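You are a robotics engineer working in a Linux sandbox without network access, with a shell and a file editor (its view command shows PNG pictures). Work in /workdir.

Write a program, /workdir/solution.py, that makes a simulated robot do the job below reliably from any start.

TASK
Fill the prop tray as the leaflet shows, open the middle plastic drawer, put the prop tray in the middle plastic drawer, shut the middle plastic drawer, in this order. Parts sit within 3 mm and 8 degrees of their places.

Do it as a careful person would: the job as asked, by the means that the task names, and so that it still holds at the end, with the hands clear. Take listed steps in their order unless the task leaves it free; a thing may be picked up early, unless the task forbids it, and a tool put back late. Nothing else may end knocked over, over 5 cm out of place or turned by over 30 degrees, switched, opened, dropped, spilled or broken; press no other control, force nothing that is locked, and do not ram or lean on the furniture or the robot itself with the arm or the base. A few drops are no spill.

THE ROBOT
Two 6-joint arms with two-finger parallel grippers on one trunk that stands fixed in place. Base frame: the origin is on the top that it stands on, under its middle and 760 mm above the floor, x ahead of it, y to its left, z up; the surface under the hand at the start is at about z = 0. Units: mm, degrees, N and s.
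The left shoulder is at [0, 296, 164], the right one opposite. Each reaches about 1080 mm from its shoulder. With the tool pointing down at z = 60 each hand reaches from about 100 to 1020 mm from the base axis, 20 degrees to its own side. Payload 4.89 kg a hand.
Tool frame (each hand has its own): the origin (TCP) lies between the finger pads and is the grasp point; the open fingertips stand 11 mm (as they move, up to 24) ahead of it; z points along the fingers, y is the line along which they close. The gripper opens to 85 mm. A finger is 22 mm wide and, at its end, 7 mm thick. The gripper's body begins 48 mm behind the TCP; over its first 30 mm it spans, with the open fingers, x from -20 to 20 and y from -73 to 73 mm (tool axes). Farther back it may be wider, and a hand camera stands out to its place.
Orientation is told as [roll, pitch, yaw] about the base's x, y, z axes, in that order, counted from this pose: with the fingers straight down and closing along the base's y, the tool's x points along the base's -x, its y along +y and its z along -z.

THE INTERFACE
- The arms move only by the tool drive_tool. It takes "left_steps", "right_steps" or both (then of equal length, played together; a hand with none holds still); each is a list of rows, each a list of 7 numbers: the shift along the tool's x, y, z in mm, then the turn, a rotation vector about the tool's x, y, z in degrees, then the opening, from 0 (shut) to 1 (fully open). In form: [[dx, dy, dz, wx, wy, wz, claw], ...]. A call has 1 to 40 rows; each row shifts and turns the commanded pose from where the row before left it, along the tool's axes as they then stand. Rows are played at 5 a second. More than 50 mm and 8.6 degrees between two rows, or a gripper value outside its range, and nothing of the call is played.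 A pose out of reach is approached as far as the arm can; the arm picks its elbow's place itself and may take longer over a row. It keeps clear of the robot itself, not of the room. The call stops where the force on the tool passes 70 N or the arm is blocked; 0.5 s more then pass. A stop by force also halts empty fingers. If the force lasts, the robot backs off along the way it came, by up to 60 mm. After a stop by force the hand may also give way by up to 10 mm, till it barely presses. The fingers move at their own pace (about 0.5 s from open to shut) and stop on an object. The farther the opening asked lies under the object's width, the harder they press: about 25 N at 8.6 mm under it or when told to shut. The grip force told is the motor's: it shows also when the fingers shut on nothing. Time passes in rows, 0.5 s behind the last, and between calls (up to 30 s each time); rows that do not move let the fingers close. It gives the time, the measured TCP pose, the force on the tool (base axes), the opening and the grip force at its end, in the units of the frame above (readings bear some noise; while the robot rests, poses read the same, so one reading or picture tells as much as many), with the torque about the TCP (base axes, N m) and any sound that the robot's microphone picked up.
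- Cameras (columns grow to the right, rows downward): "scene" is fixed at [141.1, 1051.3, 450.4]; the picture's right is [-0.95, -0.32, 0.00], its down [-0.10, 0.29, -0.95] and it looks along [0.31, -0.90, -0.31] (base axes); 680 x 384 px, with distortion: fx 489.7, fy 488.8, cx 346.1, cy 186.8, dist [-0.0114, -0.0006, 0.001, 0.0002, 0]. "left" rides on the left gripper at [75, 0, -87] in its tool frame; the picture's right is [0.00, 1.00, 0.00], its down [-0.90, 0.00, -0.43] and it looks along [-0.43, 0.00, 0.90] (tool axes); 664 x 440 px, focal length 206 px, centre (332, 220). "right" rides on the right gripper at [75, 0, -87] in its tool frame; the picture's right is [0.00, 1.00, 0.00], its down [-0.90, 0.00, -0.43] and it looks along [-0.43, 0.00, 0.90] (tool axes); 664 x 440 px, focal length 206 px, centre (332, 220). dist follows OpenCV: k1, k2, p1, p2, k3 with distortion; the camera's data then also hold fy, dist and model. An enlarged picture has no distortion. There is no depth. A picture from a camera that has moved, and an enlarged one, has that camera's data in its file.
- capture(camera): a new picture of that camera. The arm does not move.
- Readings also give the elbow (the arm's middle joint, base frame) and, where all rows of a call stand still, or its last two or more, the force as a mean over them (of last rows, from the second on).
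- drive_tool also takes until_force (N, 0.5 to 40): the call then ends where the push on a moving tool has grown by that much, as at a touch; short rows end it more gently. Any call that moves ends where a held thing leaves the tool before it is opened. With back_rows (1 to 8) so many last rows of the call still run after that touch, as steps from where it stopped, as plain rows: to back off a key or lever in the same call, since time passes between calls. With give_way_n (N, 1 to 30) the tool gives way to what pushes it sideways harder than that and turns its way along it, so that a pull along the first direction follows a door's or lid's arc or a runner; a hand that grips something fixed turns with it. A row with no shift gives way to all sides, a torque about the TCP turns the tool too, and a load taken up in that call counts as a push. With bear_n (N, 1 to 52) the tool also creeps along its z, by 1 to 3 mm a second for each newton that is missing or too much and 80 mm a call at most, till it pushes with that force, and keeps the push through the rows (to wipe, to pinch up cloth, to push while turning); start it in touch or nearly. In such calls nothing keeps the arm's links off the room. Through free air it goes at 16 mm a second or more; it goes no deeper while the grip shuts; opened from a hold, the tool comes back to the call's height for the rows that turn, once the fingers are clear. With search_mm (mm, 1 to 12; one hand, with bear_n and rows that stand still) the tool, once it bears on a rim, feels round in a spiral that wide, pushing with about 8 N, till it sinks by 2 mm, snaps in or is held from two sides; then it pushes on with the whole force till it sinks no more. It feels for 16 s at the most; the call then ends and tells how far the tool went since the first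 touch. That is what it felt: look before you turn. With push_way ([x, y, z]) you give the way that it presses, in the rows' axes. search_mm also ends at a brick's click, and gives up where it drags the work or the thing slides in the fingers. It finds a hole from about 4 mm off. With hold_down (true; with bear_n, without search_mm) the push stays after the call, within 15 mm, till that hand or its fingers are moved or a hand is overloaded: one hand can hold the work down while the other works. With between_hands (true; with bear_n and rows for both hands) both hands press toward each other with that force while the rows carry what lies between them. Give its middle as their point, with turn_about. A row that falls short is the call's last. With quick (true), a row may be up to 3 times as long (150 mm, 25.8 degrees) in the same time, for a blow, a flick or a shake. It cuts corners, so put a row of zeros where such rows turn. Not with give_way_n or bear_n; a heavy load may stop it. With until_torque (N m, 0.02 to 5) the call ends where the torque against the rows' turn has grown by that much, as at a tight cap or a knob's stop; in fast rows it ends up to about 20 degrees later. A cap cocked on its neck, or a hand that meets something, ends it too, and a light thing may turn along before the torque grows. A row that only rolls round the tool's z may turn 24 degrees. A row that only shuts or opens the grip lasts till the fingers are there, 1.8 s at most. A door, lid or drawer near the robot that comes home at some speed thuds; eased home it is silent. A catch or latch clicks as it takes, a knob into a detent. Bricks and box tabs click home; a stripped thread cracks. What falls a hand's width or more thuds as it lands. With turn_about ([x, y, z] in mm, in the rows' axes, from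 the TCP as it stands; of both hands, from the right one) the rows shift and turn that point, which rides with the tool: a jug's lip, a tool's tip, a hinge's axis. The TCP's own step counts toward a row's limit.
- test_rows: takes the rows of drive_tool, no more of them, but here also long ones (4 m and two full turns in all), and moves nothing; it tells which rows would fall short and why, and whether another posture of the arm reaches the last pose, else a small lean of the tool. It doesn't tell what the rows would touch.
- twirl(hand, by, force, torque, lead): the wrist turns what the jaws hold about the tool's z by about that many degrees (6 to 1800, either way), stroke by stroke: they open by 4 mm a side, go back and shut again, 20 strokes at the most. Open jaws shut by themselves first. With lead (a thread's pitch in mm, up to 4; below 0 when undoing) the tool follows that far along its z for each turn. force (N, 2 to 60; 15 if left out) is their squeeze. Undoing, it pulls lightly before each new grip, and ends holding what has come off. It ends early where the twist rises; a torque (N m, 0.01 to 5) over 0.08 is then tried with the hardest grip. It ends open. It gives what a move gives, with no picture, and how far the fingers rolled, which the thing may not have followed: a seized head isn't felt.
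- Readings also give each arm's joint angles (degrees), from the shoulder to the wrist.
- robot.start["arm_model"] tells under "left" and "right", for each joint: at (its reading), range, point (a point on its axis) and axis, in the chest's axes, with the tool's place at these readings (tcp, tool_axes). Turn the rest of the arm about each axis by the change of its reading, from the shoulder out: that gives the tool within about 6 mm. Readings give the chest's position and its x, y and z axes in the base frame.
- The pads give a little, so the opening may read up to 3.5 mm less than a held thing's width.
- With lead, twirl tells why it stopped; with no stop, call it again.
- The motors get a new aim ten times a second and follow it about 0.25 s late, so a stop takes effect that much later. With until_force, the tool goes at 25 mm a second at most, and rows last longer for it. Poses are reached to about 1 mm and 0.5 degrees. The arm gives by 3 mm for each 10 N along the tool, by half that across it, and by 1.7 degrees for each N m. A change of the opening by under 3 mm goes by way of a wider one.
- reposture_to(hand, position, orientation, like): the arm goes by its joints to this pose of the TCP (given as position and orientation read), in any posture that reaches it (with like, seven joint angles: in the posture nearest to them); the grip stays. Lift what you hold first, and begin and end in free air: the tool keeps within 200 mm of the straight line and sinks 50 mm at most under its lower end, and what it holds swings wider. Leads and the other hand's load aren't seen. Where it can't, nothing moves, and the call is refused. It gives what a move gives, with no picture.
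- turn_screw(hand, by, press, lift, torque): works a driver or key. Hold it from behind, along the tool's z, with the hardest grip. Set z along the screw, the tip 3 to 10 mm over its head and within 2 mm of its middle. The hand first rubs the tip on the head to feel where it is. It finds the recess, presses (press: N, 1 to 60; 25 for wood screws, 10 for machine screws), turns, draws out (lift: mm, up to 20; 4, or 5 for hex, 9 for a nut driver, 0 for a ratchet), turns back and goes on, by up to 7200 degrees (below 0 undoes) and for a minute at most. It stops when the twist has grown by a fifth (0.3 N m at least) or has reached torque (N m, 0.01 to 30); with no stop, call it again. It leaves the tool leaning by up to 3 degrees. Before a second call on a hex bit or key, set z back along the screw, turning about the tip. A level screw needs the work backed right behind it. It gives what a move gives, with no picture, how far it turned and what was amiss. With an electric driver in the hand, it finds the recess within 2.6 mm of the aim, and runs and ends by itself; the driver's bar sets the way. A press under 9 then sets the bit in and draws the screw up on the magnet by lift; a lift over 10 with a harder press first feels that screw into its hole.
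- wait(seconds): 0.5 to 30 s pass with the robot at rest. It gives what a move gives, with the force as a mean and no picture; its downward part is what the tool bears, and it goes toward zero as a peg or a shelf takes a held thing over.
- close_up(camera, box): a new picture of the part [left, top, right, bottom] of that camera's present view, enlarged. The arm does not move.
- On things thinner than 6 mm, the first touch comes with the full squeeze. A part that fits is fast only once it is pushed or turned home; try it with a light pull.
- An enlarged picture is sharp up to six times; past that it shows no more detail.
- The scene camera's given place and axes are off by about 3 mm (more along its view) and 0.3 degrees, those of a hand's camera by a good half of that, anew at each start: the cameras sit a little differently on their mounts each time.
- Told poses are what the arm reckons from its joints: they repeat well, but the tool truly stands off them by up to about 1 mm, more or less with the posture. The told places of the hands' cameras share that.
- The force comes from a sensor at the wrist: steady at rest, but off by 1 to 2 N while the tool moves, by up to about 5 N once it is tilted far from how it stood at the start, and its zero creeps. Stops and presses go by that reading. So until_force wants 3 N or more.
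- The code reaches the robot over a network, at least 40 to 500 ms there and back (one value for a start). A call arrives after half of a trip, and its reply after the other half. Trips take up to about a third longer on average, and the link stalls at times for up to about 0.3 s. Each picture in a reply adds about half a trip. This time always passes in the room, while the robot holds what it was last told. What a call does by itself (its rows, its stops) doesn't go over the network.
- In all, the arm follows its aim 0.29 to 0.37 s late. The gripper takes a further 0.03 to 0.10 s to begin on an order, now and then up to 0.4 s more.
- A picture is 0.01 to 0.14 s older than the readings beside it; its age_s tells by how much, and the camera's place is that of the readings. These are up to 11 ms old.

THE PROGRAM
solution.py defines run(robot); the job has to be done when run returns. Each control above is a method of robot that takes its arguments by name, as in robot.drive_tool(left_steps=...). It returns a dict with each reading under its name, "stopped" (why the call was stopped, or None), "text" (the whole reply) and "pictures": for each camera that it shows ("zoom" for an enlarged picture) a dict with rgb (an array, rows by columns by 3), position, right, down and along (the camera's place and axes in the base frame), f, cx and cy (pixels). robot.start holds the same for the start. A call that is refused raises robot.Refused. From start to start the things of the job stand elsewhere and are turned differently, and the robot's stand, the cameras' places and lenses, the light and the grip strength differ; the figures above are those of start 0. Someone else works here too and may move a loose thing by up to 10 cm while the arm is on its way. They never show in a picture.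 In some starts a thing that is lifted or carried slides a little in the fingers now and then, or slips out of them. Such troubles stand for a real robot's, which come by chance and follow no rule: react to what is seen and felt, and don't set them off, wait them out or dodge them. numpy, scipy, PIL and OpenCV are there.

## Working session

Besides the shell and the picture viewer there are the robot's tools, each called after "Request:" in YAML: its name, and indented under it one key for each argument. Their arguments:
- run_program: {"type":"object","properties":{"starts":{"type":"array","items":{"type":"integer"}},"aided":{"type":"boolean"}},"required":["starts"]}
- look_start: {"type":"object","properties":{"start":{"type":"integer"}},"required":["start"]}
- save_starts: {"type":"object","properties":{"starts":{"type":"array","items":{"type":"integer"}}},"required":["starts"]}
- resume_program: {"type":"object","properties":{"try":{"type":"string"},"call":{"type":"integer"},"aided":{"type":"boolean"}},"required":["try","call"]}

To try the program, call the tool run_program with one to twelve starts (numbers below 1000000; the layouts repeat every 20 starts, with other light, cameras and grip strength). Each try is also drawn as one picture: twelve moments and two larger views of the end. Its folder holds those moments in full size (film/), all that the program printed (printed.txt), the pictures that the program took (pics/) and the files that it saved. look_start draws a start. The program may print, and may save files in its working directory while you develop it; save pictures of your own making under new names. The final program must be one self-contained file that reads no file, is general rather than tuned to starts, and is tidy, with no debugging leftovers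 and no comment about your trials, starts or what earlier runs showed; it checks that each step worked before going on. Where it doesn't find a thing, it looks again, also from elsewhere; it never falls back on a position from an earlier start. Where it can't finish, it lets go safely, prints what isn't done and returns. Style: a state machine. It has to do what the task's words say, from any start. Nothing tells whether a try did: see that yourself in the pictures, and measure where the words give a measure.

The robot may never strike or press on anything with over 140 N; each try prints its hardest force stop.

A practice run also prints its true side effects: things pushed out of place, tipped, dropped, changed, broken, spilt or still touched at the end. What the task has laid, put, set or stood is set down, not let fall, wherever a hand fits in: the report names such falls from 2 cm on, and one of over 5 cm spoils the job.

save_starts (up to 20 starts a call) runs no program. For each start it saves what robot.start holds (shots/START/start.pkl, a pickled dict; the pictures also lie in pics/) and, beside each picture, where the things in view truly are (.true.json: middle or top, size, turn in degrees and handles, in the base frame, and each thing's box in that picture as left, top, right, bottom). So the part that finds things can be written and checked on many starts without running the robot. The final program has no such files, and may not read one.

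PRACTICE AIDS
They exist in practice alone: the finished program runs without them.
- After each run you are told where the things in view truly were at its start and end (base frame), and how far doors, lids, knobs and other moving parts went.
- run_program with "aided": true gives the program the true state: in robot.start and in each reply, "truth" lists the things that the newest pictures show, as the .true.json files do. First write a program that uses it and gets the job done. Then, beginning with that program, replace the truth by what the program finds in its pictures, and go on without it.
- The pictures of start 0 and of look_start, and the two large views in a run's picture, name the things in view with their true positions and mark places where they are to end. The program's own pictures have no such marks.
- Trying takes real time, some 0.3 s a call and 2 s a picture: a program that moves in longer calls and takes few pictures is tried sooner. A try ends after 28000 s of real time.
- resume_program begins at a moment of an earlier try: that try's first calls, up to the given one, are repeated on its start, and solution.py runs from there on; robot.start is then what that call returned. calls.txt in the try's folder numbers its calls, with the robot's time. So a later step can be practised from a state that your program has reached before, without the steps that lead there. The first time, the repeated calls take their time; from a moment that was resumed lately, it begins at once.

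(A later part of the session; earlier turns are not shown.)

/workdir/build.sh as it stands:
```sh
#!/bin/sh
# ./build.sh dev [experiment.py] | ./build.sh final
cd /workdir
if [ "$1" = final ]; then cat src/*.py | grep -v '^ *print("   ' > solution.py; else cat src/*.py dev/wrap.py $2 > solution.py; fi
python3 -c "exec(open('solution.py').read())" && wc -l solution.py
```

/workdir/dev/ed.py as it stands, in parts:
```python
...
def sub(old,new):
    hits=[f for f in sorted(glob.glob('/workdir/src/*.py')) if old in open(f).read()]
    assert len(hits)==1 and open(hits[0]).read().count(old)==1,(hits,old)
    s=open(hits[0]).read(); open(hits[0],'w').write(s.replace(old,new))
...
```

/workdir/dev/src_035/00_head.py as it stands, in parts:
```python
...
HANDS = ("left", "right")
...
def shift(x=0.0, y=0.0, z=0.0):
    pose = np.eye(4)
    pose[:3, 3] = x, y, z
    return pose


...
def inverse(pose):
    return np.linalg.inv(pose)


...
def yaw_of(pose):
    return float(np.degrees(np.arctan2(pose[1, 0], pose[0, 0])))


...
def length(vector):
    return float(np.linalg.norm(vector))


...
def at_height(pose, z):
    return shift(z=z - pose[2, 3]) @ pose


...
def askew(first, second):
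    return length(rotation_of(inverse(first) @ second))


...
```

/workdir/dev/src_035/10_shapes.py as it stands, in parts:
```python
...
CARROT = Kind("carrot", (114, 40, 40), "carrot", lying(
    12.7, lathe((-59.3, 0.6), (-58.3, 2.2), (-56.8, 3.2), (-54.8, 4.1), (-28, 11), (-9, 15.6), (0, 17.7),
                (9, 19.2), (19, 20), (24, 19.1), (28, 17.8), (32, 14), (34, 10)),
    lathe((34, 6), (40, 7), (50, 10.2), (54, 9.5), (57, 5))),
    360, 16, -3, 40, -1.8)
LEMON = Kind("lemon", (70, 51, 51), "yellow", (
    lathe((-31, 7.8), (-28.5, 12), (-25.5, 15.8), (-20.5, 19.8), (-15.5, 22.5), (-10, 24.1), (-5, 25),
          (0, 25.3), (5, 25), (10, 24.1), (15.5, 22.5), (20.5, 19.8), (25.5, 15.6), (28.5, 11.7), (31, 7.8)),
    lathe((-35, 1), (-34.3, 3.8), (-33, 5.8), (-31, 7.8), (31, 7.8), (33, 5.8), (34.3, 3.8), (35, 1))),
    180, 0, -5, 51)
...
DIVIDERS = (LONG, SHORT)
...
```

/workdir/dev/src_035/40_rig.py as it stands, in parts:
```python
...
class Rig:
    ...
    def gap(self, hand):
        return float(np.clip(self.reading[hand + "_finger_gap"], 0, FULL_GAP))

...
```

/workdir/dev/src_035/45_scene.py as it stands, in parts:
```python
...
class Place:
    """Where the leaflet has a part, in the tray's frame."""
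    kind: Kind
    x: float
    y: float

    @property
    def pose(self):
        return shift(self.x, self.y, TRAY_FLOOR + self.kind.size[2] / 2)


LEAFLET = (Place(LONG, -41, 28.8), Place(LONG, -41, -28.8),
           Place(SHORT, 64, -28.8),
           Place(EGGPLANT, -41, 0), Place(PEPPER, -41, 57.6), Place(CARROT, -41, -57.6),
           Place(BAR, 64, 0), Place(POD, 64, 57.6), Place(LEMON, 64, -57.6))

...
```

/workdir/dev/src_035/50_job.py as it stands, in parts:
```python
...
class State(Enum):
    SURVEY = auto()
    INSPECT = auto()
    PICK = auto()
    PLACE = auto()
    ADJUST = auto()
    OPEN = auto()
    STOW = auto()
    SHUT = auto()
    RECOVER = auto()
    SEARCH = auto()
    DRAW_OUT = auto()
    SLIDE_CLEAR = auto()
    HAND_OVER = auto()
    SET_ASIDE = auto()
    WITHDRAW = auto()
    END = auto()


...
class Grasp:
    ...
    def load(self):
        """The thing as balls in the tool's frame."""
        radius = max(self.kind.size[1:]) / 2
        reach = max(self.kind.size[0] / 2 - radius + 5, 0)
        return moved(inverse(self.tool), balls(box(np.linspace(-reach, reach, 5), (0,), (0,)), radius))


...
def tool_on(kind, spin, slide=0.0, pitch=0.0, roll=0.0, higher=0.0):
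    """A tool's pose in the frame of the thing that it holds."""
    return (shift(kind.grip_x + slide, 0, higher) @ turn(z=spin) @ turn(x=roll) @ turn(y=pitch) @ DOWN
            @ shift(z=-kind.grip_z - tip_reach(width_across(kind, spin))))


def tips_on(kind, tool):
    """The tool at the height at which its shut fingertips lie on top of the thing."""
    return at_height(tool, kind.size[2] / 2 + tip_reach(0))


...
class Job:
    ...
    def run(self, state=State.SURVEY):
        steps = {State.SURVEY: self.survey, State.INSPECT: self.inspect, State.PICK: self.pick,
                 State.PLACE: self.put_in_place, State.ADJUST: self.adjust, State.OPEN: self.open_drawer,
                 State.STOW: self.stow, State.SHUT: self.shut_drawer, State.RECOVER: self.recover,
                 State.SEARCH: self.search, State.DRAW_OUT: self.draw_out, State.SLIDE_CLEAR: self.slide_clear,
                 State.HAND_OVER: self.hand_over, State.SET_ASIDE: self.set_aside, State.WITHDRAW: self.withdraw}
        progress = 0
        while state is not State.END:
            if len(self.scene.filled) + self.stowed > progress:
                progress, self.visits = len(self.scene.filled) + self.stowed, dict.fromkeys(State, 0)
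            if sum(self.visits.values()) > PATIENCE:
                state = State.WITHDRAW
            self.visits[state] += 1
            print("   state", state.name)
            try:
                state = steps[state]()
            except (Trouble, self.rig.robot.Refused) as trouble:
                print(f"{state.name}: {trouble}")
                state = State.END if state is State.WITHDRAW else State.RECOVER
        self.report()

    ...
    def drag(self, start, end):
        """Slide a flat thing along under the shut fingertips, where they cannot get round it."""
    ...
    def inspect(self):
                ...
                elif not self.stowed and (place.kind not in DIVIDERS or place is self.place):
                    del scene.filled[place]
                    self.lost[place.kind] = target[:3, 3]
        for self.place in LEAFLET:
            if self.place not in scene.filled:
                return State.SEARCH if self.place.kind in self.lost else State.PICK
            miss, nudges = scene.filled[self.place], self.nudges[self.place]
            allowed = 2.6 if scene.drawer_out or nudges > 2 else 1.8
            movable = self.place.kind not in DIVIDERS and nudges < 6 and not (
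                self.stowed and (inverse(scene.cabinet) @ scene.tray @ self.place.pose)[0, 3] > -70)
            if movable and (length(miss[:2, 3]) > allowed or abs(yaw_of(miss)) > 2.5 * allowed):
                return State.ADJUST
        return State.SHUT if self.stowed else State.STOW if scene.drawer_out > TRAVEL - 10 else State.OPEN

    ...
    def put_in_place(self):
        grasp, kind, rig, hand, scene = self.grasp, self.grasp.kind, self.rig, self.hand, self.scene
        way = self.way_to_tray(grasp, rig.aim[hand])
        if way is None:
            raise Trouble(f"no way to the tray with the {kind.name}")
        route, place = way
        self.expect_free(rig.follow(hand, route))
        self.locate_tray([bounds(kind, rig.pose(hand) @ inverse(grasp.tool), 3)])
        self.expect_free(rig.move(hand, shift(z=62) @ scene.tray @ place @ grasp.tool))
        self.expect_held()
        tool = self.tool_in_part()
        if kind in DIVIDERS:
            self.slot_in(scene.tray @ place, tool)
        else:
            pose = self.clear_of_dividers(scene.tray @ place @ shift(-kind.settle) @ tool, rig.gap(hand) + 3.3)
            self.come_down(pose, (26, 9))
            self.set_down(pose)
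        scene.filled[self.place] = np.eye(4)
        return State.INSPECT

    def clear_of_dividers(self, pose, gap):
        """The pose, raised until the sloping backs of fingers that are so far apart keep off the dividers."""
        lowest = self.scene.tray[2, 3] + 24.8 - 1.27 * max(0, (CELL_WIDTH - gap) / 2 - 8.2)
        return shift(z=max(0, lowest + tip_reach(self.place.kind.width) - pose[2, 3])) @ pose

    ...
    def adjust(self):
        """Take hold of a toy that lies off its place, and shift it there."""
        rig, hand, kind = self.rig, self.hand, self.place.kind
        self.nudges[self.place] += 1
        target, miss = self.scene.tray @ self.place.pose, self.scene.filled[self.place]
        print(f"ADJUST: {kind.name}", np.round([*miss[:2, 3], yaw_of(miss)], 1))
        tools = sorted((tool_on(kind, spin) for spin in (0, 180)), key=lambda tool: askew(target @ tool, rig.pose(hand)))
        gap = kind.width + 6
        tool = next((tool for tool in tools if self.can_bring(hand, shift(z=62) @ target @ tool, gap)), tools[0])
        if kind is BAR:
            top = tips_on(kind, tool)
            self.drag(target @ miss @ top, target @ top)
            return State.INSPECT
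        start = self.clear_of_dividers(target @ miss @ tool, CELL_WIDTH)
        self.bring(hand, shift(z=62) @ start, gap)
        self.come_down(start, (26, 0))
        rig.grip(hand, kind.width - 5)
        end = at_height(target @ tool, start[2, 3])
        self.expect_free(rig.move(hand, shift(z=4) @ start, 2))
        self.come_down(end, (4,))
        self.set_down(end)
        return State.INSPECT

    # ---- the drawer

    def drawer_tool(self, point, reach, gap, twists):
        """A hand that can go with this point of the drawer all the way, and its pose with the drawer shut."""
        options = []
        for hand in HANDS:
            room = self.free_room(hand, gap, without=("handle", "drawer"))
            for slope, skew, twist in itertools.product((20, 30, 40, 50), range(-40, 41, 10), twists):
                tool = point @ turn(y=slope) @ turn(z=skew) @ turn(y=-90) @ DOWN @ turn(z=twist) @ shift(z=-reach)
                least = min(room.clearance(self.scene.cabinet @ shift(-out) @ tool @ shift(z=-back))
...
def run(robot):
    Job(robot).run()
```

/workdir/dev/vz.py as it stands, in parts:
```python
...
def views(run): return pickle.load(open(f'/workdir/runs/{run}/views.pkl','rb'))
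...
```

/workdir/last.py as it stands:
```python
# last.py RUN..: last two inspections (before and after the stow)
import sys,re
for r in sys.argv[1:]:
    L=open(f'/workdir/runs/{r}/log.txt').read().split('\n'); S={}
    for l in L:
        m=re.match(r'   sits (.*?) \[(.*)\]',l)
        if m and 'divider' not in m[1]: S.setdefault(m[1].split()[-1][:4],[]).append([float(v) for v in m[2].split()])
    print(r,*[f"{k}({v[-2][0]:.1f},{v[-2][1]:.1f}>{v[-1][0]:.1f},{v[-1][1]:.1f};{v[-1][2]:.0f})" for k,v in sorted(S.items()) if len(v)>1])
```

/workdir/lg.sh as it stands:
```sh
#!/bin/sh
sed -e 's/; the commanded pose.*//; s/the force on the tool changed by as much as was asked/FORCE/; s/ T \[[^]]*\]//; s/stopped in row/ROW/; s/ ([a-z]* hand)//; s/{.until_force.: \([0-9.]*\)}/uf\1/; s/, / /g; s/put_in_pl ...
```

Request:
resume_program:
  try: "036_start43"
  call: 246
  aided: true

```text
start 43: the program ran to its end; ended at 470 s after 1 calls; force stops 0; side effects: prop tray is still touched; picture: runs/037_start43/film.png
truly, at the start (base frame, mm): prop tray middle [290.0, -40.0, 28.0], turned -172.0 degrees; long divider middle [476.0, 4.0, 22.0], turned -92.0 degrees; long divider middle [521.0, 3.0, 22.0], turned -92.0 degrees; short divider middle [566.0, 1.0, 22.0], turned -92.0 degrees; toy carrot middle [287.0, -344.0, 20.0], turned -53.0 degrees; toy eggplant middle [254.0, -237.0, 16.0], turned -161.0 degrees; toy pepper middle [346.0, -478.0, 22.0], turned 112.0 degrees; toy lemon middle [485.0, -510.0, 25.0], turned 107.0 degrees; flat wooden bar middle [390.0, -192.0, 8.0], turned 115.0 degrees; coffee pod middle [609.0, -223.0, 22.0], turned 42.0 degrees; toy carrot middle [443.0, 194.0, 20.0], turned 25.0 degrees; toy eggplant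 middle [312.0, 186.0, 16.0], turned -134.0 degrees; toy lemon middle [385.0, 394.0, 25.0], turned -149.0 degrees; coffee pod middle [436.0, 283.0, 22.0], turned 87.0 degrees; middle plastic drawer middle [765.0, -529.0, 136.0], slid to 0.0 (shut 0.0, open 210.0); middle plastic drawer inside top [725.0, -504.0, 122.0], turned -123.0 degrees
truly, at the end (base frame, mm): prop tray middle [286.0, -38.0, 235.0], turned -173.0 degrees; long divider middle [323.0, -5.0, 221.0], turned -173.0 degrees; long divider middle [330.0, -61.0, 221.0], turned -173.0 degrees; short divider middle [219.0, -18.0, 222.0], turned -173.0 degrees; toy carrot middle [287.0, -344.0, 20.0], turned -53.0 degrees; toy eggplant middle [254.0, -237.0, 16.0], turned -161.0 degrees; toy pepper middle [335.0, -90.0, 233.0], turned -172.0 degrees; toy lemon middle [485.0, -510.0, 25.0], turned 107.0 degrees; flat wooden bar middle [222.0, -46.0, 219.0], turned -173.0 degrees; coffee pod middle [609.0, -223.0, 22.0], turned 42.0 degrees; toy carrot middle [319.0, 25.0, 231.0], turned -173.0 degrees; toy eggplant middle [326.0, -33.0, 227.0], turned -173.0 degrees; toy lemon middle [215.0, 12.0, 237.0], turned -172.0 degrees; coffee pod middle [230.0, -104.0, 234.0], turned 54.0 degrees; middle plastic drawer middle [593.0, -419.0, 136.0], slid to 203.3 (shut 0.0, open 210.0); middle plastic drawer inside top [553.0, -393.0, 122.0], turned -123.0 degrees
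truly, parts that move: middle plastic drawer slides from 0 (shut) to 210 (open) mm: 0 at the start, 0 to 203.3 on the way, 203.3 at the end
[(' tray', 0), ('carrot', 0), ('eggplant', 0), ('pepper', 0), ('lemon', 0), ('carrot', 0), ('eggplant', 0), ('lemon', 0)]
```

```bash
cd /workdir && cat dev/ed.py; cat > /tmp/p.py <<'E'
exec(open('/workdir/dev/ed.py').read())
sub('''    ADJUST = auto()
''','''    ADJUST = auto()
    ROLL_BACK = auto()
''')
sub('''        steps = {State.SURVEY: self.survey, State.INSPECT: self.inspect, State.PICK: self.pick,
                 State.PLACE: self.put_in_place, State.ADJUST: self.adjust, State.OPEN: self.open_drawer,
                 State.STOW: self.stow, State.SHUT: self.shut_drawer, State.RECOVER: self.recover,
                 State.SEARCH: self.search, State.DRAW_OUT: self.draw_out, State.SLIDE_CLEAR: self.slide_clear,
                 State.HAND_OVER: self.hand_over, State.SET_ASIDE: self.set_aside, State.WITHDRAW: self.withdraw}
''','''        steps = {State.SURVEY: self.survey, State.INSPECT: self.inspect, State.PICK: self.pick,
                 State.PLACE: self.put_in_place, State.ADJUST: self.adjust, State.ROLL_BACK: self.roll_back,
                 State.OPEN: self.open_drawer, State.STOW: self.stow, State.SHUT: self.shut_drawer,
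                 State.RECOVER: self.recover, State.SEARCH: self.search, State.DRAW_OUT: self.draw_out,
                 State.SLIDE_CLEAR: self.slide_clear, State.HAND_OVER: self.hand_over,
                 State.SET_ASIDE: self.set_aside, State.WITHDRAW: self.withdraw}
''')
sub('''            movable = self.place.kind not in DIVIDERS and nudges < 6 and not (
                self.stowed and (inverse(scene.cabinet) @ scene.tray @ self.place.pose)[0, 3] > -70)
            if movable and (length(miss[:2, 3]) > allowed or abs(yaw_of(miss)) > 2.5 * allowed):
                return State.ADJUST
''','''            amiss = length(miss[:2, 3]) > allowed or abs(yaw_of(miss)) > 2.5 * allowed
            if amiss and nudges < 6 and self.place.kind not in DIVIDERS:
                if not self.stowed or self.place.y == 0:  # in the drawer, open fingers fit the middle row alone
                    return State.ADJUST
                if self.place.kind in (CARROT, LEMON) and abs(miss[1, 3]) > 1.5:
                    return State.ROLL_BACK
''')
sub('''    # ---- the drawer
''','''    def roll_back(self):
        """With the fingertips on its top, roll a round toy back to its place."""
        kind, target = self.place.kind, self.scene.tray @ self.place.pose
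        self.nudges[self.place] += 1
        start = min((self.scene.filled[self.place] @ tips_on(kind, tool_on(kind, spin)) for spin in (90, -90)),
                    key=lambda tool: askew(target @ tool, self.rig.pose(self.hand)))
        self.drag(target @ start, target @ shift(y=-2 * start[1, 3]) @ start)
        return State.INSPECT

    # ---- the drawer
''')
sub('''            pose = self.clear_of_dividers(scene.tray @ place @ shift(-kind.settle) @ tool, rig.gap(hand) + 3.3)
''','''            pose = scene.tray @ shift(y=self.place.offset) @ place @ shift(-kind.settle) @ tool
            pose = self.clear_of_dividers(pose, rig.gap(hand) + 3.3)
''')
sub('''        end = at_height(target @ tool, start[2, 3])
''','''        end = at_height(target @ shift(y=self.place.offset) @ tool, start[2, 3])
''')
sub('''    y: float

    @property
    def pose(self):
        return shift(self.x''','''    y: float
    offset: float = 0.0  # a part that can roll only one way is aimed so far the other way

    @property
    def pose(self):
        return shift(self.x''')
sub("Place(LEMON, 64, -57.6))","Place(LEMON, 64, -57.6, 0.9))")
E
python3 /tmp/p.py
cat > dev/e17.py <<'E'
def experiment(job):
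    """resumed with the tray in the open drawer (036_start43)"""
    import pickle
    s=job.scene
    s.cabinet,s.leaflet,s.rack,s.tray=[np.array(m) for m in SAVED]
    s.drawer_out=203.3; job.stowed=True
    job.place=LEAFLET[8]; s.filled={p:np.eye(4) for p in LEAFLET}; job.rig.opening={h:job.rig.gap(h) for h in HANDS}; job.run(State.INSPECT)
E
python3 - <<'E' >> dev/e17.py
import pickle
p=pickle.load(open('/workdir/runs/036_start43/views.pkl','rb'))[266]
print('SAVED=',[p[k].round(6).tolist() for k in ('cabinet','leaflet','rack','tray')])
E
./build.sh dev dev/e17.py
```

```text
import glob
def sub(old,new):
    hits=[f for f in sorted(glob.glob('/workdir/src/*.py')) if old in open(f).read()]
    assert len(hits)==1 and open(hits[0]).read().count(old)==1,(hits,old)
    s=open(hits[0]).read(); open(hits[0],'w').write(s.replace(old,new))
def span(a,b,new):
    hits=[f for f in sorted(glob.glob('/workdir/src/*.py')) if a in open(f).read()]
    assert len(hits)==1 and open(hits[0]).read().count(a)==1,(hits,a)
    s=open(hits[0]).read(); i=s.index(a); j=s.index(b,i+1) if b else len(s); open(hits[0],'w').write(s[:i]+new+s[j:])
1963 solution.py
```

Request:
resume_program:
  try: "036_start43"
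  call: 265
  aided: true

```text
start 43: the program ran to its end; ended at 644 s after 49 calls; force stops 0; side effects: none; picture: runs/038_start43/film.png
truly, at the start (base frame, mm): prop tray middle [290.0, -40.0, 28.0], turned -172.0 degrees; long divider middle [476.0, 4.0, 22.0], turned -92.0 degrees; long divider middle [521.0, 3.0, 22.0], turned -92.0 degrees; short divider middle [566.0, 1.0, 22.0], turned -92.0 degrees; toy carrot middle [287.0, -344.0, 20.0], turned -53.0 degrees; toy eggplant middle [254.0, -237.0, 16.0], turned -161.0 degrees; toy pepper middle [346.0, -478.0, 22.0], turned 112.0 degrees; toy lemon middle [485.0, -510.0, 25.0], turned 107.0 degrees; flat wooden bar middle [390.0, -192.0, 8.0], turned 115.0 degrees; coffee pod middle [609.0, -223.0, 22.0], turned 42.0 degrees; toy carrot middle [443.0, 194.0, 20.0], turned 25.0 degrees; toy eggplant middle [312.0, 186.0, 16.0], turned -134.0 degrees; toy lemon middle [385.0, 394.0, 25.0], turned -149.0 degrees; coffee pod middle [436.0, 283.0, 22.0], turned 87.0 degrees; middle plastic drawer middle [765.0, -529.0, 136.0], slid to 0.0 (shut 0.0, open 210.0); middle plastic drawer inside top [725.0, -504.0, 122.0], turned -123.0 degrees
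truly, at the end (base frame, mm): prop tray middle [724.0, -502.0, 150.0], turned -123.0 degrees; long divider middle [722.0, -452.0, 136.0], turned -123.0 degrees; long divider middle [769.0, -483.0, 136.0], turned -123.0 degrees; short divider middle [665.0, -540.0, 136.0], turned -123.0 degrees; toy carrot middle [287.0, -344.0, 20.0], turned -53.0 degrees; toy eggplant middle [254.0, -237.0, 16.0], turned -161.0 degrees; toy pepper middle [795.0, -498.0, 149.0], turned -122.0 degrees; toy lemon middle [485.0, -510.0, 25.0], turned 107.0 degrees; flat wooden bar middle [688.0, -556.0, 134.0], turned -123.0 degrees; coffee pod middle [609.0, -223.0, 22.0], turned 42.0 degrees; toy carrot middle [697.0, -436.0, 146.0], turned -124.0 degrees; toy eggplant middle [745.0, -468.0, 142.0], turned -122.0 degrees; toy lemon middle [639.0, -524.0, 152.0], turned -123.0 degrees; coffee pod middle [737.0, -587.0, 149.0], turned 104.0 degrees; middle plastic drawer middle [765.0, -530.0, 136.0], slid to -0.0 (shut 0.0, open 210.0); marker cap middle [453.0, -363.0, 10.0], turned -124.0 degrees
truly, parts that move: middle plastic drawer slides from 0 (shut) to 210 (open) mm: 0 at the start, 0 to 206.1 on the way, -0 at the end; top plastic drawer slides from 0 (shut) to 210 (open) mm: 0.2 at the start, 0.2 to 0.2 on the way, 0.2 at the end
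ADJUST: eggplant [ 0.2 -3.7 -0.9]
The job is done.
```

```bash
cd /workdir && ./lg.sh 038_start43 150 | grep -v '^     off' | grep -E 'roll_back|sits (car|lem)|state|tray \['; python3 - <<'E'
import pickle
V=pickle.load(open('runs/038_start43/views.pkl','rb'))
for k,p in V.items(): print(k,[(t['name'][4:7],t['centre'],t['tilt']) for t in p['truth'] if t['name'] in('toy lemon','toy carrot') and t['centre'][2]>100])
E
```

```text
   state INSPECT
   tray [-0.24 -2.42 -0.06  0.96  0.79]
   sits carrot [ 0.08 -3.15 -1.96  0.99]
   sits lemon [-0.49 -3.75  0.29  1.  ]
   state ADJUST
   state INSPECT
   tray [0.04 0.05 0.03 0.99 0.78]
   sits carrot [ 0.11 -3.11 -1.92  1.  ]
   sits lemon [-0.33 -3.78  0.19  0.98]
   state ROLL_BACK
#17 559.0 experiment/roll_back/drag/bring/grip r n2  [587.9 -413.2 281.9] [0.0 -0.3 -32.8] F [-0.4 0.4 0.1] gap 0.0 25.7 
#18 561.0 experiment/roll_back/drag/bring/travel r n6  [512.1 -334.8 250.1] [0.0 -0.1 -35.0] F [1.1 -0.6 -0.3] gap 0.0 26.2 
#19 564.2 experiment/roll_back/drag/touch_down r n12 uf6 [512.5 -334.9 192.2] [0.0 -0.1 -35.0] F [0.4 -0.1 -0.5] gap 0.0 25.6 
#20 566.5 experiment/roll_back/drag/touch_down r n8 {'bear_n': 4.0} [512.7 -335.0 189.4] [0.0 -0.2 -35.0] F [-0.3 0.1 4.5] gap 0.0 26.0 
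#21 568.5 experiment/roll_back/drag r n6 {'bear_n': 5} [518.4 -338.7 189.4] [0.0 -0.1 -34.9] F [-0.3 -0.7 4.9] gap 0.0 25.8 
#22 569.9 experiment/roll_back/drag r n3  [517.7 -338.7 192.7] [0.0 -0.1 -35.0] F [0.4 0.2 -0.8] gap 0.0 26.2 
#23 571.4 experiment/roll_back/drag r n4  [517.8 -338.8 248.1] [0.0 -0.1 -35.0] F [0.3 0.3 -0.6] gap 0.0 26.0 
   state INSPECT
   tray [-0.21 -0.03 -0.09  1.    0.77]
   sits carrot [ 0.3  -0.86 -0.93  1.  ]
   sits lemon [-0.32 -3.78  0.08  0.97]
   state ROLL_BACK
#27 577.3 experiment/roll_back/drag/bring/grip r n2  [587.8 -414.0 280.5] [-0.2 0.2 -32.7] F [0.2 0.3 -0.7] gap 0.0 24.9 
#28 579.4 experiment/roll_back/drag/bring/travel r n7  [463.8 -408.5 261.3] [-0.1 0.1 -33.1] F [0.2 0.3 -0.3] gap 0.0 25.6 
#29 582.6 experiment/roll_back/drag/touch_down r n12 uf6 [464.1 -408.9 202.9] [-0.1 0.2 -33.1] F [0.4 0.1 -0.1] gap 0.0 25.5 
#30 585.0 experiment/roll_back/drag/touch_down r n8 {'bear_n': 4.0} [464.8 -409.1 200.7] [-0.1 0.1 -33.1] F [-0.2 0.4 4.6] gap 0.0 22.2 
#31 586.9 experiment/roll_back/drag r n6 {'bear_n': 5} [470.1 -412.8 200.6] [0.0 0.1 -33.2] F [0.1 0.4 5.0] gap 0.0 22.4 
#32 588.3 experiment/roll_back/drag r n3  [469.2 -412.6 204.5] [-0.1 0.2 -33.1] F [0.5 0.4 -0.4] gap 0.0 25.4 
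#33 589.9 experiment/roll_back/drag r n4  [469.1 -412.8 259.3] [-0.1 0.2 -33.1] F [0.7 0.3 -0.6] gap 0.0 25.5 
   state INSPECT
   tray [-0.02  0.04  0.02  0.98  0.78]
   sits carrot [ 0.26 -0.85 -0.97  0.99]
   sits lemon [-0.32 -1.56  0.    1.  ]
   state SHUT
   state WITHDRAW
2 [('car', [520.0, -322.0, 146.0], 7), ('lem', [463.0, -410.0, 152.0], 5)]
3 [('car', [520.0, -322.0, 146.0], 7), ('lem', [463.0, -410.0, 152.0], 5)]
16 [('car', [520.0, -322.0, 146.0], 7), ('lem', [463.0, -410.0, 152.0], 5)]
26 [('car', [523.0, -324.0, 146.0], 0), ('lem', [464.0, -410.0, 152.0], 5)]
36 [('car', [523.0, -324.0, 146.0], 0), ('lem', [465.0, -411.0, 152.0], 0)]
47 [('car', [697.0, -436.0, 146.0], 0), ('lem', [639.0, -524.0, 152.0], 0)]
48 [('car', [697.0, -436.0, 146.0], 0), ('lem', [639.0, -524.0, 152.0], 0)]
```

```bash
cd /workdir && ./build.sh dev
```

```text
1955 solution.py
```

Request:
run_program:
  starts: [47,48,49,50,51,52,53]
  aided: true

```text
start 47: the program ran to its end; ended at 598 s after 291 calls; force stops 0; side effects: none; picture: runs/039_start47/film.png
truly, at the start (base frame, mm): prop tray middle [313.0, 56.0, 28.0], turned 16.0 degrees; long divider middle [480.0, 65.0, 22.0], turned -90.0 degrees; long divider middle [525.0, 65.0, 22.0], turned -90.0 degrees; short divider middle [570.0, 65.0, 22.0], turned -90.0 degrees; toy carrot middle [330.0, -389.0, 20.0], turned -48.0 degrees; toy eggplant middle [249.0, -205.0, 16.0], turned 171.0 degrees; toy pepper middle [603.0, -158.0, 22.0], turned 144.0 degrees; toy lemon middle [321.0, -528.0, 25.0], turned 107.0 degrees; flat wooden bar middle [658.0, 125.0, 8.0], turned 45.0 degrees; coffee pod middle [497.0, -488.0, 22.0], turned 30.0 degrees; toy carrot middle [413.0, 462.0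, 20.0], turned -176.0 degrees; toy eggplant middle [305.0, 203.0, 16.0], turned 1.0 degrees; toy lemon middle [297.0, 401.0, 25.0], turned -75.0 degrees; coffee pod middle [483.0, 391.0, 22.0], turned -165.0 degrees; middle plastic drawer middle [810.0, -465.0, 136.0], slid to 0.0 (shut 0.0, open 210.0); middle plastic drawer inside top [792.0, -421.0, 122.0], turned -157.0 degrees
truly, at the end (base frame, mm): prop tray middle [791.0, -419.0, 150.0], turned -157.0 degrees; long divider middle [817.0, -377.0, 136.0], turned 23.0 degrees; long divider middle [839.0, -430.0, 136.0], turned 23.0 degrees; short divider middle [721.0, -419.0, 136.0], turned 23.0 degrees; toy carrot middle [330.0, -389.0, 20.0], turned -48.0 degrees; toy eggplant middle [249.0, -205.0, 16.0], turned 171.0 degrees; toy pepper middle [851.0, -456.0, 149.0], turned -156.0 degrees; toy lemon middle [321.0, -528.0, 25.0], turned 107.0 degrees; flat wooden bar middle [732.0, -444.0, 134.0], turned -156.0 degrees; coffee pod middle [497.0, -488.0, 22.0], turned 30.0 degrees; toy carrot middle [806.0, -350.0, 146.0], turned -157.0 degrees; toy eggplant middle [828.0, -403.0, 142.0], turned -157.0 degrees; toy lemon middle [709.0, -393.0, 152.0], turned 24.0 degrees; coffee pod middle [755.0, -497.0, 149.0], turned -102.0 degrees; middle plastic drawer middle [811.0, -465.0, 136.0], slid to -0.0 (shut 0.0, open 210.0); middle plastic drawer inside top [792.0, -421.0, 122.0], turned -157.0 degrees
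truly, parts that move: middle plastic drawer slides from 0 (shut) to 210 (open) mm: 0 at the start, 0 to 203.1 on the way, -0 at the end
PLACE: the divider does not find its slot
The job is done.

start 48: the program ran to its end; ended at 541 s after 273 calls; force stops 0; side effects: none; picture: runs/039_start48/film.png
truly, at the start (base frame, mm): prop tray middle [300.0, 5.0, 28.0], turned -114.0 degrees; long divider middle [473.0, 50.0, 22.0], turned -91.0 degrees; long divider middle [518.0, 49.0, 22.0], turned -91.0 degrees; short divider middle [563.0, 48.0, 22.0], turned -91.0 degrees; toy carrot middle [381.0, -276.0, 20.0], turned -20.0 degrees; toy eggplant middle [259.0, -252.0, 16.0], turned 91.0 degrees; toy pepper middle [631.0, -277.0, 22.0], turned -107.0 degrees; toy lemon middle [249.0, -355.0, 25.0], turned 139.0 degrees; flat wooden bar middle [587.0, -166.0, 8.0], turned -14.0 degrees; coffee pod middle [458.0, -413.0, 22.0], turned 67.0 degrees; toy carrot middle [420.0, 297.0, 20.0], turned 179.0 degrees; toy eggplant middle [390.0, 201.0, 16.0], turned -162.0 degrees; toy lemon middle [445.0, 411.0, 25.0], turned 14.0 degrees; coffee pod middle [317.0, 340.0, 22.0], turned -112.0 degrees; middle plastic drawer middle [747.0, -453.0, 136.0], slid to 0.0 (shut 0.0, open 210.0); middle plastic drawer inside top [724.0, -411.0, 122.0], turned -151.0 degrees
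truly, at the end (base frame, mm): prop tray middle [724.0, -410.0, 150.0], turned -151.0 degrees; long divider middle [746.0, -365.0, 136.0], turned -151.0 degrees; long divider middle [774.0, -415.0, 136.0], turned -151.0 degrees; short divider middle [654.0, -416.0, 136.0], turned -151.0 degrees; toy carrot middle [381.0, -276.0, 20.0], turned -20.0 degrees; toy eggplant middle [259.0, -252.0, 16.0], turned 91.0 degrees; toy pepper middle [787.0, -441.0, 149.0], turned -151.0 degrees; toy lemon middle [249.0, -355.0, 25.0], turned 139.0 degrees; flat wooden bar middle [668.0, -441.0, 134.0], turned 29.0 degrees; coffee pod middle [458.0, -413.0, 22.0], turned 67.0 degrees; toy carrot middle [731.0, -340.0, 146.0], turned -151.0 degrees; toy eggplant middle [760.0, -390.0, 142.0], turned -151.0 degrees; toy lemon middle [640.0, -390.0, 152.0], turned 28.0 degrees; coffee pod middle [696.0, -492.0, 149.0], turned 117.0 degrees; middle plastic drawer middle [748.0, -454.0, 136.0], slid to -0.0 (shut 0.0, open 210.0); middle plastic drawer inside top [724.0, -412.0, 122.0], turned -151.0 degrees
truly, parts that move: middle plastic drawer slides from 0 (shut) to 210 (open) mm: 0 at the start, 0 to 203.3 on the way, -0 at the end
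The job is done.

start 49: the program ran to its end; ended at 659 s after 286 calls; force stops 0; side effects: none; picture: runs/039_start49/film.png
truly, at the start (base frame, mm): prop tray middle [288.0, -20.0, 28.0], turned -20.0 degrees; long divider middle [460.0, 32.0, 22.0], turned -92.0 degrees; long divider middle [505.0, 31.0, 22.0], turned -92.0 degrees; short divider middle [550.0, 30.0, 22.0], turned -92.0 degrees; toy carrot middle [368.0, -301.0, 20.0], turned -104.0 degrees; toy eggplant middle [256.0, -417.0, 16.0], turned -71.0 degrees; toy pepper middle [539.0, -465.0, 22.0], turned 90.0 degrees; toy lemon middle [405.0, -497.0, 25.0], turned -129.0 degrees; flat wooden bar middle [628.0, -182.0, 8.0], turned 42.0 degrees; coffee pod middle [678.0, -267.0, 22.0], turned 176.0 degrees; toy carrot middle [525.0, 209.0, 20.0], turned 15.0 degrees; toy eggplant middle [268.0, 212.0, 16.0], turned 86.0 degrees; toy lemon middle [488.0, 342.0, 25.0], turned -142.0 degrees; coffee pod middle [352.0, 146.0, 22.0], turned -105.0 degrees; middle plastic drawer middle [803.0, -537.0, 136.0], slid to 0.0 (shut 0.0, open 210.0); middle plastic drawer inside top [772.0, -501.0, 122.0], turned -139.0 degrees
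truly, at the end (base frame, mm): prop tray middle [769.0, -500.0, 150.0], turned -139.0 degrees; long divider middle [782.0, -452.0, 136.0], turned -139.0 degrees; long divider middle [818.0, -495.0, 136.0], turned -139.0 degrees; short divider middle [702.0, -521.0, 136.0], turned -140.0 degrees; toy carrot middle [368.0, -301.0, 20.0], turned -104.0 degrees; toy eggplant middle [256.0, -417.0, 16.0], turned -71.0 degrees; toy pepper middle [836.0, -518.0, 149.0], turned -139.0 degrees; toy lemon middle [405.0, -497.0, 25.0], turned -129.0 degrees; flat wooden bar middle [720.0, -541.0, 134.0], turned 40.0 degrees; coffee pod middle [678.0, -267.0, 22.0], turned 176.0 degrees; toy carrot middle [764.0, -430.0, 146.0], turned -139.0 degrees; toy eggplant middle [801.0, -474.0, 142.0], turned -139.0 degrees; toy lemon middle [685.0, -498.0, 152.0], turned 41.0 degrees; coffee pod middle [758.0, -585.0, 149.0], turned 115.0 degrees; middle plastic drawer middle [803.0, -538.0, 136.0], slid to -0.0 (shut 0.0, open 210.0); middle plastic drawer inside top [772.0, -501.0, 122.0], turned -139.0 degrees
truly, parts that move: middle plastic drawer slides from 0 (shut) to 210 (open) mm: 0 at the start, 0 to 202.7 on the way, -0 at the end; top plastic drawer slides from 0 (shut) to 210 (open) mm: 0 at the start, 0 to 0 on the way, 0 at the end
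PICK: the coffee pod is not where it was
ADJUST: lemon [-0.2  2.   0.2]
The job is done.

start 50: the program ran to its end; ended at 656 s after 274 calls; force stops 0; side effects: none; picture: runs/039_start50/film.png
truly, at the start (base frame, mm): prop tray middle [302.0, -11.0, 28.0], turned 80.0 degrees; long divider middle [450.0, 14.0, 22.0], turned -88.0 degrees; long divider middle [495.0, 15.0, 22.0], turned -88.0 degrees; short divider middle [540.0, 16.0, 22.0], turned -88.0 degrees; toy carrot middle [378.0, -548.0, 20.0], turned 7.0 degrees; toy eggplant middle [377.0, -227.0, 16.0], turned 148.0 degrees; toy pepper middle [606.0, -292.0, 22.0], turned -115.0 degrees; toy lemon middle [511.0, -558.0, 25.0], turned -157.0 degrees; flat wooden bar middle [704.0, -5.0, 8.0], turned -13.0 degrees; coffee pod middle [468.0, -428.0, 22.0], turned 100.0 degrees; toy carrot middle [388.0, 189.0, 20.0], turned 101.0 degrees; toy eggplant middle [489.0, 183.0, 16.0], turned 18.0 degrees; toy lemon middle [278.0, 196.0, 25.0], turned 99.0 degrees; coffee pod middle [300.0, 378.0, 22.0], turned -159.0 degrees; middle plastic drawer middle [795.0, -481.0, 136.0], slid to 0.0 (shut 0.0, open 210.0); middle plastic drawer inside top [767.0, -442.0, 122.0], turned -144.0 degrees
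truly, at the end (base frame, mm): prop tray middle [767.0, -440.0, 150.0], turned -143.0 degrees; long divider middle [782.0, -393.0, 136.0], turned 37.0 degrees; long divider middle [817.0, -438.0, 136.0], turned 37.0 degrees; short divider middle [698.0, -456.0, 136.0], turned 37.0 degrees; toy carrot middle [378.0, -548.0, 20.0], turned 7.0 degrees; toy eggplant middle [798.0, -415.0, 142.0], turned -143.0 degrees; toy pepper middle [834.0, -462.0, 149.0], turned -143.0 degrees; toy lemon middle [511.0, -558.0, 25.0], turned -157.0 degrees; flat wooden bar middle [715.0, -479.0, 134.0], turned 37.0 degrees; coffee pod middle [751.0, -524.0, 149.0], turned -151.0 degrees; toy carrot middle [765.0, -369.0, 146.0], turned -143.0 degrees; toy eggplant middle [489.0, 183.0, 16.0], turned 18.0 degrees; toy lemon middle [680.0, -432.0, 152.0], turned -142.0 degrees; coffee pod middle [300.0, 378.0, 22.0], turned -159.0 degrees; middle plastic drawer middle [795.0, -481.0, 136.0], slid to -0.0 (shut 0.0, open 210.0); middle plastic drawer inside top [767.0, -443.0, 122.0], turned -143.0 degrees
truly, parts that move: middle plastic drawer slides from 0 (shut) to 210 (open) mm: 0 at the start, 0 to 203.8 on the way, -0 at the end
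ADJUST: coffee pod [ 2. -1. -0.]
The job is done.

start 51: the program ran to its end; ended at 632 s after 306 calls; force stops 0; side effects: none; picture: runs/039_start51/film.png
truly, at the start (base frame, mm): prop tray middle [279.0, -20.0, 28.0], turned -92.0 degrees; long divider middle [478.0, 64.0, 22.0], turned -96.0 degrees; long divider middle [523.0, 60.0, 22.0], turned -96.0 degrees; short divider middle [568.0, 55.0, 22.0], turned -96.0 degrees; toy carrot middle [254.0, -210.0, 20.0], turned -7.0 degrees; toy eggplant middle [246.0, -356.0, 16.0], turned 76.0 degrees; toy pepper middle [601.0, -340.0, 22.0], turned -109.0 degrees; toy lemon middle [335.0, -407.0, 25.0], turned 142.0 degrees; flat wooden bar middle [691.0, -332.0, 8.0], turned 40.0 degrees; coffee pod middle [528.0, -510.0, 22.0], turned -25.0 degrees; toy carrot middle [457.0, 193.0, 20.0], turned 168.0 degrees; toy eggplant middle [310.0, 168.0, 16.0], turned 111.0 degrees; toy lemon middle [471.0, 348.0, 25.0], turned -174.0 degrees; coffee pod middle [247.0, 280.0, 22.0], turned 103.0 degrees; middle plastic drawer middle [787.0, -511.0, 136.0], slid to 0.0 (shut 0.0, open 210.0); middle plastic drawer inside top [762.0, -470.0, 122.0], turned -148.0 degrees
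truly, at the end (base frame, mm): prop tray middle [761.0, -469.0, 150.0], turned -148.0 degrees; long divider middle [780.0, -423.0, 136.0], turned -148.0 degrees; long divider middle [811.0, -472.0, 136.0], turned -148.0 degrees; toy carrot middle [765.0, -398.0, 146.0], turned -148.0 degrees; toy eggplant middle [246.0, -356.0, 16.0], turned 76.0 degrees; toy pepper middle [827.0, -495.0, 149.0], turned -147.0 degrees; toy lemon middle [335.0, -407.0, 25.0], turned 142.0 degrees; flat wooden bar middle [707.0, -503.0, 134.0], turned 31.0 degrees; coffee pod middle [738.0, -552.0, 149.0], turned -144.0 degrees; toy carrot middle [457.0, 193.0, 20.0], turned 168.0 degrees; toy eggplant middle [795.0, -448.0, 142.0], turned -150.0 degrees; toy lemon middle [676.0, -455.0, 152.0], turned -148.0 degrees; coffee pod middle [247.0, 280.0, 22.0], turned 103.0 degrees; middle plastic drawer middle [787.0, -512.0, 136.0], slid to 0.1 (shut 0.0, open 210.0); middle plastic drawer inside top [762.0, -471.0, 122.0], turned -148.0 degrees; marker cap middle [454.0, -313.0, 10.0], turned -124.0 degrees
truly, parts that move: middle plastic drawer slides from 0 (shut) to 210 (open) mm: 0 at the start, 0 to 203.5 on the way, 0.1 at the end
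ADJUST: eggplant [-2.  -0.3  1. ]
ADJUST: stopped in row 2 (right hand): the held thing left the tool; the commanded pose is now the measured one
ADJUST: eggplant [-2.6 -0.2  1.5]
The job is done.

start 52: the program ran to its end; ended at 803 s after 356 calls; force stops 0; side effects: none; picture: runs/039_start52/film.png
truly, at the start (base frame, mm): prop tray middle [203.0, -91.0, 28.0], turned -132.0 degrees; long divider middle [435.0, -10.0, 22.0], turned -91.0 degrees; long divider middle [480.0, -11.0, 22.0], turned -91.0 degrees; short divider middle [525.0, -11.0, 22.0], turned -91.0 degrees; toy carrot middle [296.0, -373.0, 20.0], turned -12.0 degrees; toy eggplant middle [214.0, -474.0, 16.0], turned 57.0 degrees; toy pepper middle [537.0, -382.0, 22.0], turned -110.0 degrees; toy lemon middle [472.0, -570.0, 25.0], turned 34.0 degrees; flat wooden bar middle [649.0, -392.0, 8.0], turned 5.0 degrees; coffee pod middle [342.0, -480.0, 22.0], turned -53.0 degrees; toy carrot middle [217.0, 200.0, 20.0], turned -159.0 degrees; toy eggplant middle [425.0, 295.0, 16.0], turned -176.0 degrees; toy lemon middle [295.0, 299.0, 25.0], turned 64.0 degrees; coffee pod middle [418.0, 129.0, 22.0], turned 89.0 degrees; middle plastic drawer middle [741.0, -487.0, 136.0], slid to 0.0 (shut 0.0, open 210.0); top plastic drawer middle [741.0, -487.0, 216.0], slid to 0.0 (shut 0.0, open 210.0)
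truly, at the end (base frame, mm): prop tray middle [703.0, -457.0, 150.0], turned -128.0 degrees; long divider middle [707.0, -407.0, 136.0], turned -129.0 degrees; long divider middle [752.0, -443.0, 136.0], turned -128.0 degrees; short divider middle [641.0, -489.0, 136.0], turned -129.0 degrees; toy carrot middle [684.0, -389.0, 146.0], turned -129.0 degrees; toy eggplant middle [214.0, -474.0, 16.0], turned 57.0 degrees; toy pepper middle [775.0, -460.0, 149.0], turned -128.0 degrees; toy lemon middle [472.0, -570.0, 25.0], turned 34.0 degrees; flat wooden bar middle [664.0, -508.0, 134.0], turned 51.0 degrees; coffee pod middle [342.0, -480.0, 22.0], turned -53.0 degrees; toy carrot middle [217.0, 200.0, 20.0], turned -159.0 degrees; toy eggplant middle [729.0, -424.0, 142.0], turned -128.0 degrees; toy lemon middle [619.0, -471.0, 152.0], turned 51.0 degrees; coffee pod middle [708.0, -542.0, 149.0], turned 34.0 degrees; middle plastic drawer middle [742.0, -488.0, 136.0], slid to 0.7 (shut 0.0, open 210.0); marker cap middle [403.0, -413.0, 10.0], turned -124.0 degrees
truly, parts that move: middle plastic drawer slides from 0 (shut) to 210 (open) mm: 0 at the start, 0 to 203.5 on the way, 0.7 at the end; top plastic drawer slides from 0 (shut) to 210 (open) mm: 0 at the start, 0 to 0.3 on the way, 0.3 at the end
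PICK: no wooden bar is in sight and in reach
ADJUST: coffee pod [ 4.3 -0.1 -0. ]
The job is done.

start 53: the program ran to its end; ended at 584 s after 276 calls; force stops 0; side effects: none; picture: runs/039_start53/film.png
truly, at the start (base frame, mm): prop tray middle [292.0, 12.0, 28.0], turned -77.0 degrees; long divider middle [457.0, 72.0, 22.0], turned -88.0 degrees; long divider middle [502.0, 73.0, 22.0], turned -88.0 degrees; short divider middle [547.0, 74.0, 22.0], turned -88.0 degrees; toy carrot middle [251.0, -402.0, 20.0], turned -12.0 degrees; toy eggplant middle [269.0, -196.0, 16.0], turned -11.0 degrees; toy pepper middle [584.0, -301.0, 22.0], turned -95.0 degrees; toy lemon middle [355.0, -452.0, 25.0], turned 92.0 degrees; flat wooden bar middle [677.0, -235.0, 8.0], turned -135.0 degrees; coffee pod middle [476.0, -522.0, 22.0], turned 102.0 degrees; toy carrot middle [469.0, 357.0, 20.0], turned -172.0 degrees; toy eggplant middle [272.0, 220.0, 16.0], turned 24.0 degrees; toy lemon middle [375.0, 500.0, 25.0], turned -32.0 degrees; coffee pod middle [353.0, 318.0, 22.0], turned 66.0 degrees; middle plastic drawer middle [721.0, -554.0, 136.0], slid to 0.0 (shut 0.0, open 210.0); middle plastic drawer inside top [703.0, -509.0, 122.0], turned -158.0 degrees
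truly, at the end (base frame, mm): prop tray middle [703.0, -507.0, 150.0], turned -158.0 degrees; long divider middle [730.0, -465.0, 136.0], turned -158.0 degrees; long divider middle [752.0, -518.0, 136.0], turned -158.0 degrees; short divider middle [633.0, -505.0, 136.0], turned -158.0 degrees; toy carrot middle [251.0, -402.0, 20.0], turned -12.0 degrees; toy eggplant middle [269.0, -196.0, 16.0], turned -11.0 degrees; toy pepper middle [762.0, -546.0, 149.0], turned -158.0 degrees; toy lemon middle [622.0, -479.0, 152.0], turned 22.0 degrees; flat wooden bar middle [644.0, -531.0, 134.0], turned -158.0 degrees; coffee pod middle [476.0, -522.0, 22.0], turned 102.0 degrees; toy carrot middle [720.0, -438.0, 146.0], turned -158.0 degrees; toy eggplant middle [741.0, -491.0, 142.0], turned -157.0 degrees; toy lemon middle [375.0, 500.0, 25.0], turned -32.0 degrees; coffee pod middle [665.0, -585.0, 149.0], turned -29.0 degrees; middle plastic drawer middle [721.0, -554.0, 136.0], slid to -0.0 (shut 0.0, open 210.0); middle plastic drawer inside top [703.0, -510.0, 122.0], turned -158.0 degrees
truly, parts that move: middle plastic drawer slides from 0 (shut) to 210 (open) mm: 0 at the start, 0 to 203.6 on the way, -0 at the end
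The job is done.
```

```bash
cd /workdir && python3 last.py 039_start47 039_start48 039_start49 039_start50 039_start51 039_start52 039_start53; ./lg.sh 039_start47 160 | grep -v '^     off' | grep -B22 -A3 'does not find'; ./lg.sh 039_start51 160 | grep -v '^     off' | grep -B9 -A3 '^ADJUST: ROW'
```

```text
039_start47 bar(-0.5,-1.0>0.7,-1.0;0) carr(-0.3,-0.2>-0.2,-0.1;-0) eggp(-0.3,-0.1>-0.1,-0.2;0) lemo(0.5,1.2>1.0,1.0;2) pepp(-0.9,0.0>-0.5,-0.3;0) pod(-0.1,-0.2>0.1,0.1;0)
039_start48 bar(-0.2,-0.5>0.8,-0.9;0) carr(-0.1,-0.4>0.6,-0.5;0) eggp(-0.7,0.2>-0.2,-0.1;0) lemo(0.0,-0.2>0.4,-0.6;-1) pepp(0.8,0.5>0.8,0.0;-0) pod(-0.1,0.1>0.2,-1.4;0)
039_start49 bar(0.5,-1.4>0.2,-1.6;-0) carr(-0.7,0.8>-1.0,0.9;0) eggp(-0.0,0.7>-0.3,0.2;0) lemo(-0.5,1.2>-1.2,0.9;0) pepp(1.7,-0.4>1.0,-1.1;0) pod(0.1,-0.9>-0.1,-0.8;-0)
039_start50 bar(1.5,0.4>1.6,0.1;0) carr(-0.0,0.3>0.1,0.1;-0) eggp(0.3,-1.1>0.7,-1.8;-0) lemo(0.1,-0.1>0.8,-0.5;2) pepp(0.5,-0.1>1.0,-0.3;-0) pod(-0.2,-0.1>0.5,0.6;-0)
039_start51 bar(-0.7,-0.3>0.4,-0.2;-1) carr(-1.2,-1.1>-0.3,-0.8;0) eggp(-0.3,-0.7>0.2,-0.6;-0) lemo(0.1,0.2>0.9,0.2;1) pepp(-1.2,-0.5>-0.9,-0.6;1) pod(-0.6,0.4>0.4,0.6;-0)
039_start52 bar(0.1,0.2>0.7,0.2;0) carr(-0.0,-0.2>0.0,-0.2;-0) eggp(-0.4,-0.5>-0.7,-0.8;0) lemo(-0.3,0.4>-0.1,0.2;-0) pepp(-0.7,0.4>-1.4,0.5;0) pod(-0.0,-1.1>-0.1,-1.4;0)
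039_start53 bar(0.1,-0.1>0.7,-0.1;1) carr(-0.8,-0.7>-0.6,-0.6;0) eggp(-0.3,-1.3>-0.0,-1.4;1) lemo(0.7,0.9>0.9,1.2;1) pepp(0.2,0.7>0.7,0.3;0) pod(0.4,0.6>0.1,-0.6;-0)
#19 pic pick/sight
   sight [-1.93 -0.82 -0.01  1.  ]
#20 38.5 pick r n4  [524.8 63.3 90.5] [0.1 0.0 90.0] F [0.1 0.1 0.0] gap 22.2 0.0 
#21 41.2 pick/feel_to r n10 uf5.0 [525.0 63.4 42.6] [0.2 0.0 90.0] F [0.1 -0.5 0.6] gap 22.2 0.0 
#22 42.5 pick/grip r n2  [525.0 63.4 42.6] [0.2 0.0 90.0] F [0.1 -0.5 0.6] gap 2.7 17.1 
#23 43.7 pick r n2  [524.9 63.5 54.4] [0.2 0.0 90.0] F [0.3 0.0 -0.4] gap 4.3 0.1 
#24 45.2 pick r n4  [525.0 63.5 109.6] [0.2 0.0 90.0] F [-0.2 0.2 -0.4] gap 2.7 16.8 
   state PLACE
#25 48.8 put r n13  [356.0 68.2 159.8] [-0.2 -0.2 15.7] F [0.6 -0.4 -0.5] gap 2.7 16.1 
#26 pic put/locate_tray ('long divider' [357.0 68.0 127.0] -164.0 1)
   tray [ 0.41 -0.03 -0.05  1.    0.93]
#27 51.4 put r n8  [265.4 72.4 96.2] [0.2 -0.2 15.6] F [0.0 -0.1 0.1] gap 2.7 16.4 
#28 pic put/tool_in_part ('long divider' [266.0 72.0 64.0] -164.0 1)
   held long divider [-0.65 -0.12  0.    0.    0.    0.05  1.    0.37]
#29 52.9 put/slot_in/come_down/feel_to r n3 uf5.0 [266.6 72.5 83.0] [0.0 -3.3 15.5] F [-0.3 -0.3 0.1] gap 2.7 16.6 
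#30 54.2 put/slot_in/come_down/feel_to r n3 uf5.0 [266.4 72.3 70.8] [0.0 -3.2 15.6] F [0.0 -0.1 0.7] gap 2.7 16.0 
#31 55.4 put/slot_in/feel_to r n2 uf10 [266.4 72.4 61.8] [0.0 -3.2 15.5] F [0.1 0.0 0.3] gap 2.7 17.1 
#32 56.6 put/slot_in r n5 uf4 [266.2 72.6 60.2] [0.0 -3.2 15.5] F [-0.2 -0.1 0.3] gap 2.7 17.2 ROW 3: FORCE
#33 57.5 put/slot_in/feel_to r n1 uf10 [266.5 74.7 62.6] [0.5 -3.1 15.6] F [0.1 -0.8 0.2] gap 2.7 16.7 
#34 59.4 put/slot_in r n5 uf4 [266.4 74.7 56.0] [0.5 -3.2 15.5] F [0.1 -0.3 1.0] gap 2.7 16.6 ROW 5: FORCE
#35 60.5 put/slot_in/feel_to r n2 uf10 [267.0 70.9 62.4] [0.1 -3.7 15.5] F [-0.4 0.2 -0.1] gap 2.7 16.1 
#36 62.2 put/slot_in r n5 uf4 [266.4 70.9 56.0] [0.1 -3.8 15.5] F [-0.3 -0.2 0.6] gap 2.7 16.4 ROW 5: FORCE
PLACE: the divider does not find its slot
   state RECOVER
#37 65.0 recover r n10  [263.8 70.3 110.0] [0.1 -3.3 15.5] F [0.1 0.0 -0.1] gap 2.7 16.5 
   state SET_ASIDE
   sits eggplant [-2.03 -0.28  0.95  1.  ]
   state ADJUST
ADJUST: eggplant [-2.  -0.3  1. ]
#110 190.8 adjust/bring/grip r n2  [271.6 -67.7 159.7] [0.2 -0.2 -93.4] F [0.6 0.0 1.2] gap 37.2 0.1 
#111 192.8 adjust/bring/travel r n6  [275.5 4.1 110.8] [0.1 0.1 -90.8] F [0.0 0.4 0.0] gap 37.2 0.1 
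#112 195.2 adjust/come_down/feel_to r n8 uf5.0 [275.7 3.8 74.3] [0.1 0.1 -90.8] F [-0.2 0.0 0.6] gap 37.2 0.0 
#113 197.2 adjust/come_down/feel_to r n6 uf5.0 [275.0 3.9 48.9] [0.1 0.1 -90.8] F [0.3 0.5 0.7] gap 37.2 0.1 
#114 198.6 adjust/grip r n2  [275.0 3.9 49.0] [0.1 0.1 -90.8] F [0.1 0.2 0.8] gap 28.1 3.1 
#115 200.0 adjust r n2  [275.9 4.2 52.2] [0.1 0.1 -90.8] F [0.3 -0.3 -0.5] gap 25.9 0.1 ROW 2: the held thing left the tool
ADJUST: ROW 2: the held thing left the tool
   state RECOVER
#116 201.1 recover/grip r n2  [275.8 4.2 52.2] [0.1 0.1 -90.8] F [-0.1 -0.8 -0.1] gap 30.5 0.0 
#117 204.0 recover/glide r n8 uf15 [275.6 4.1 99.9] [0.1 0.1 -90.8] F [0.2 -0.5 -1.0] gap 30.5 0.1 
```

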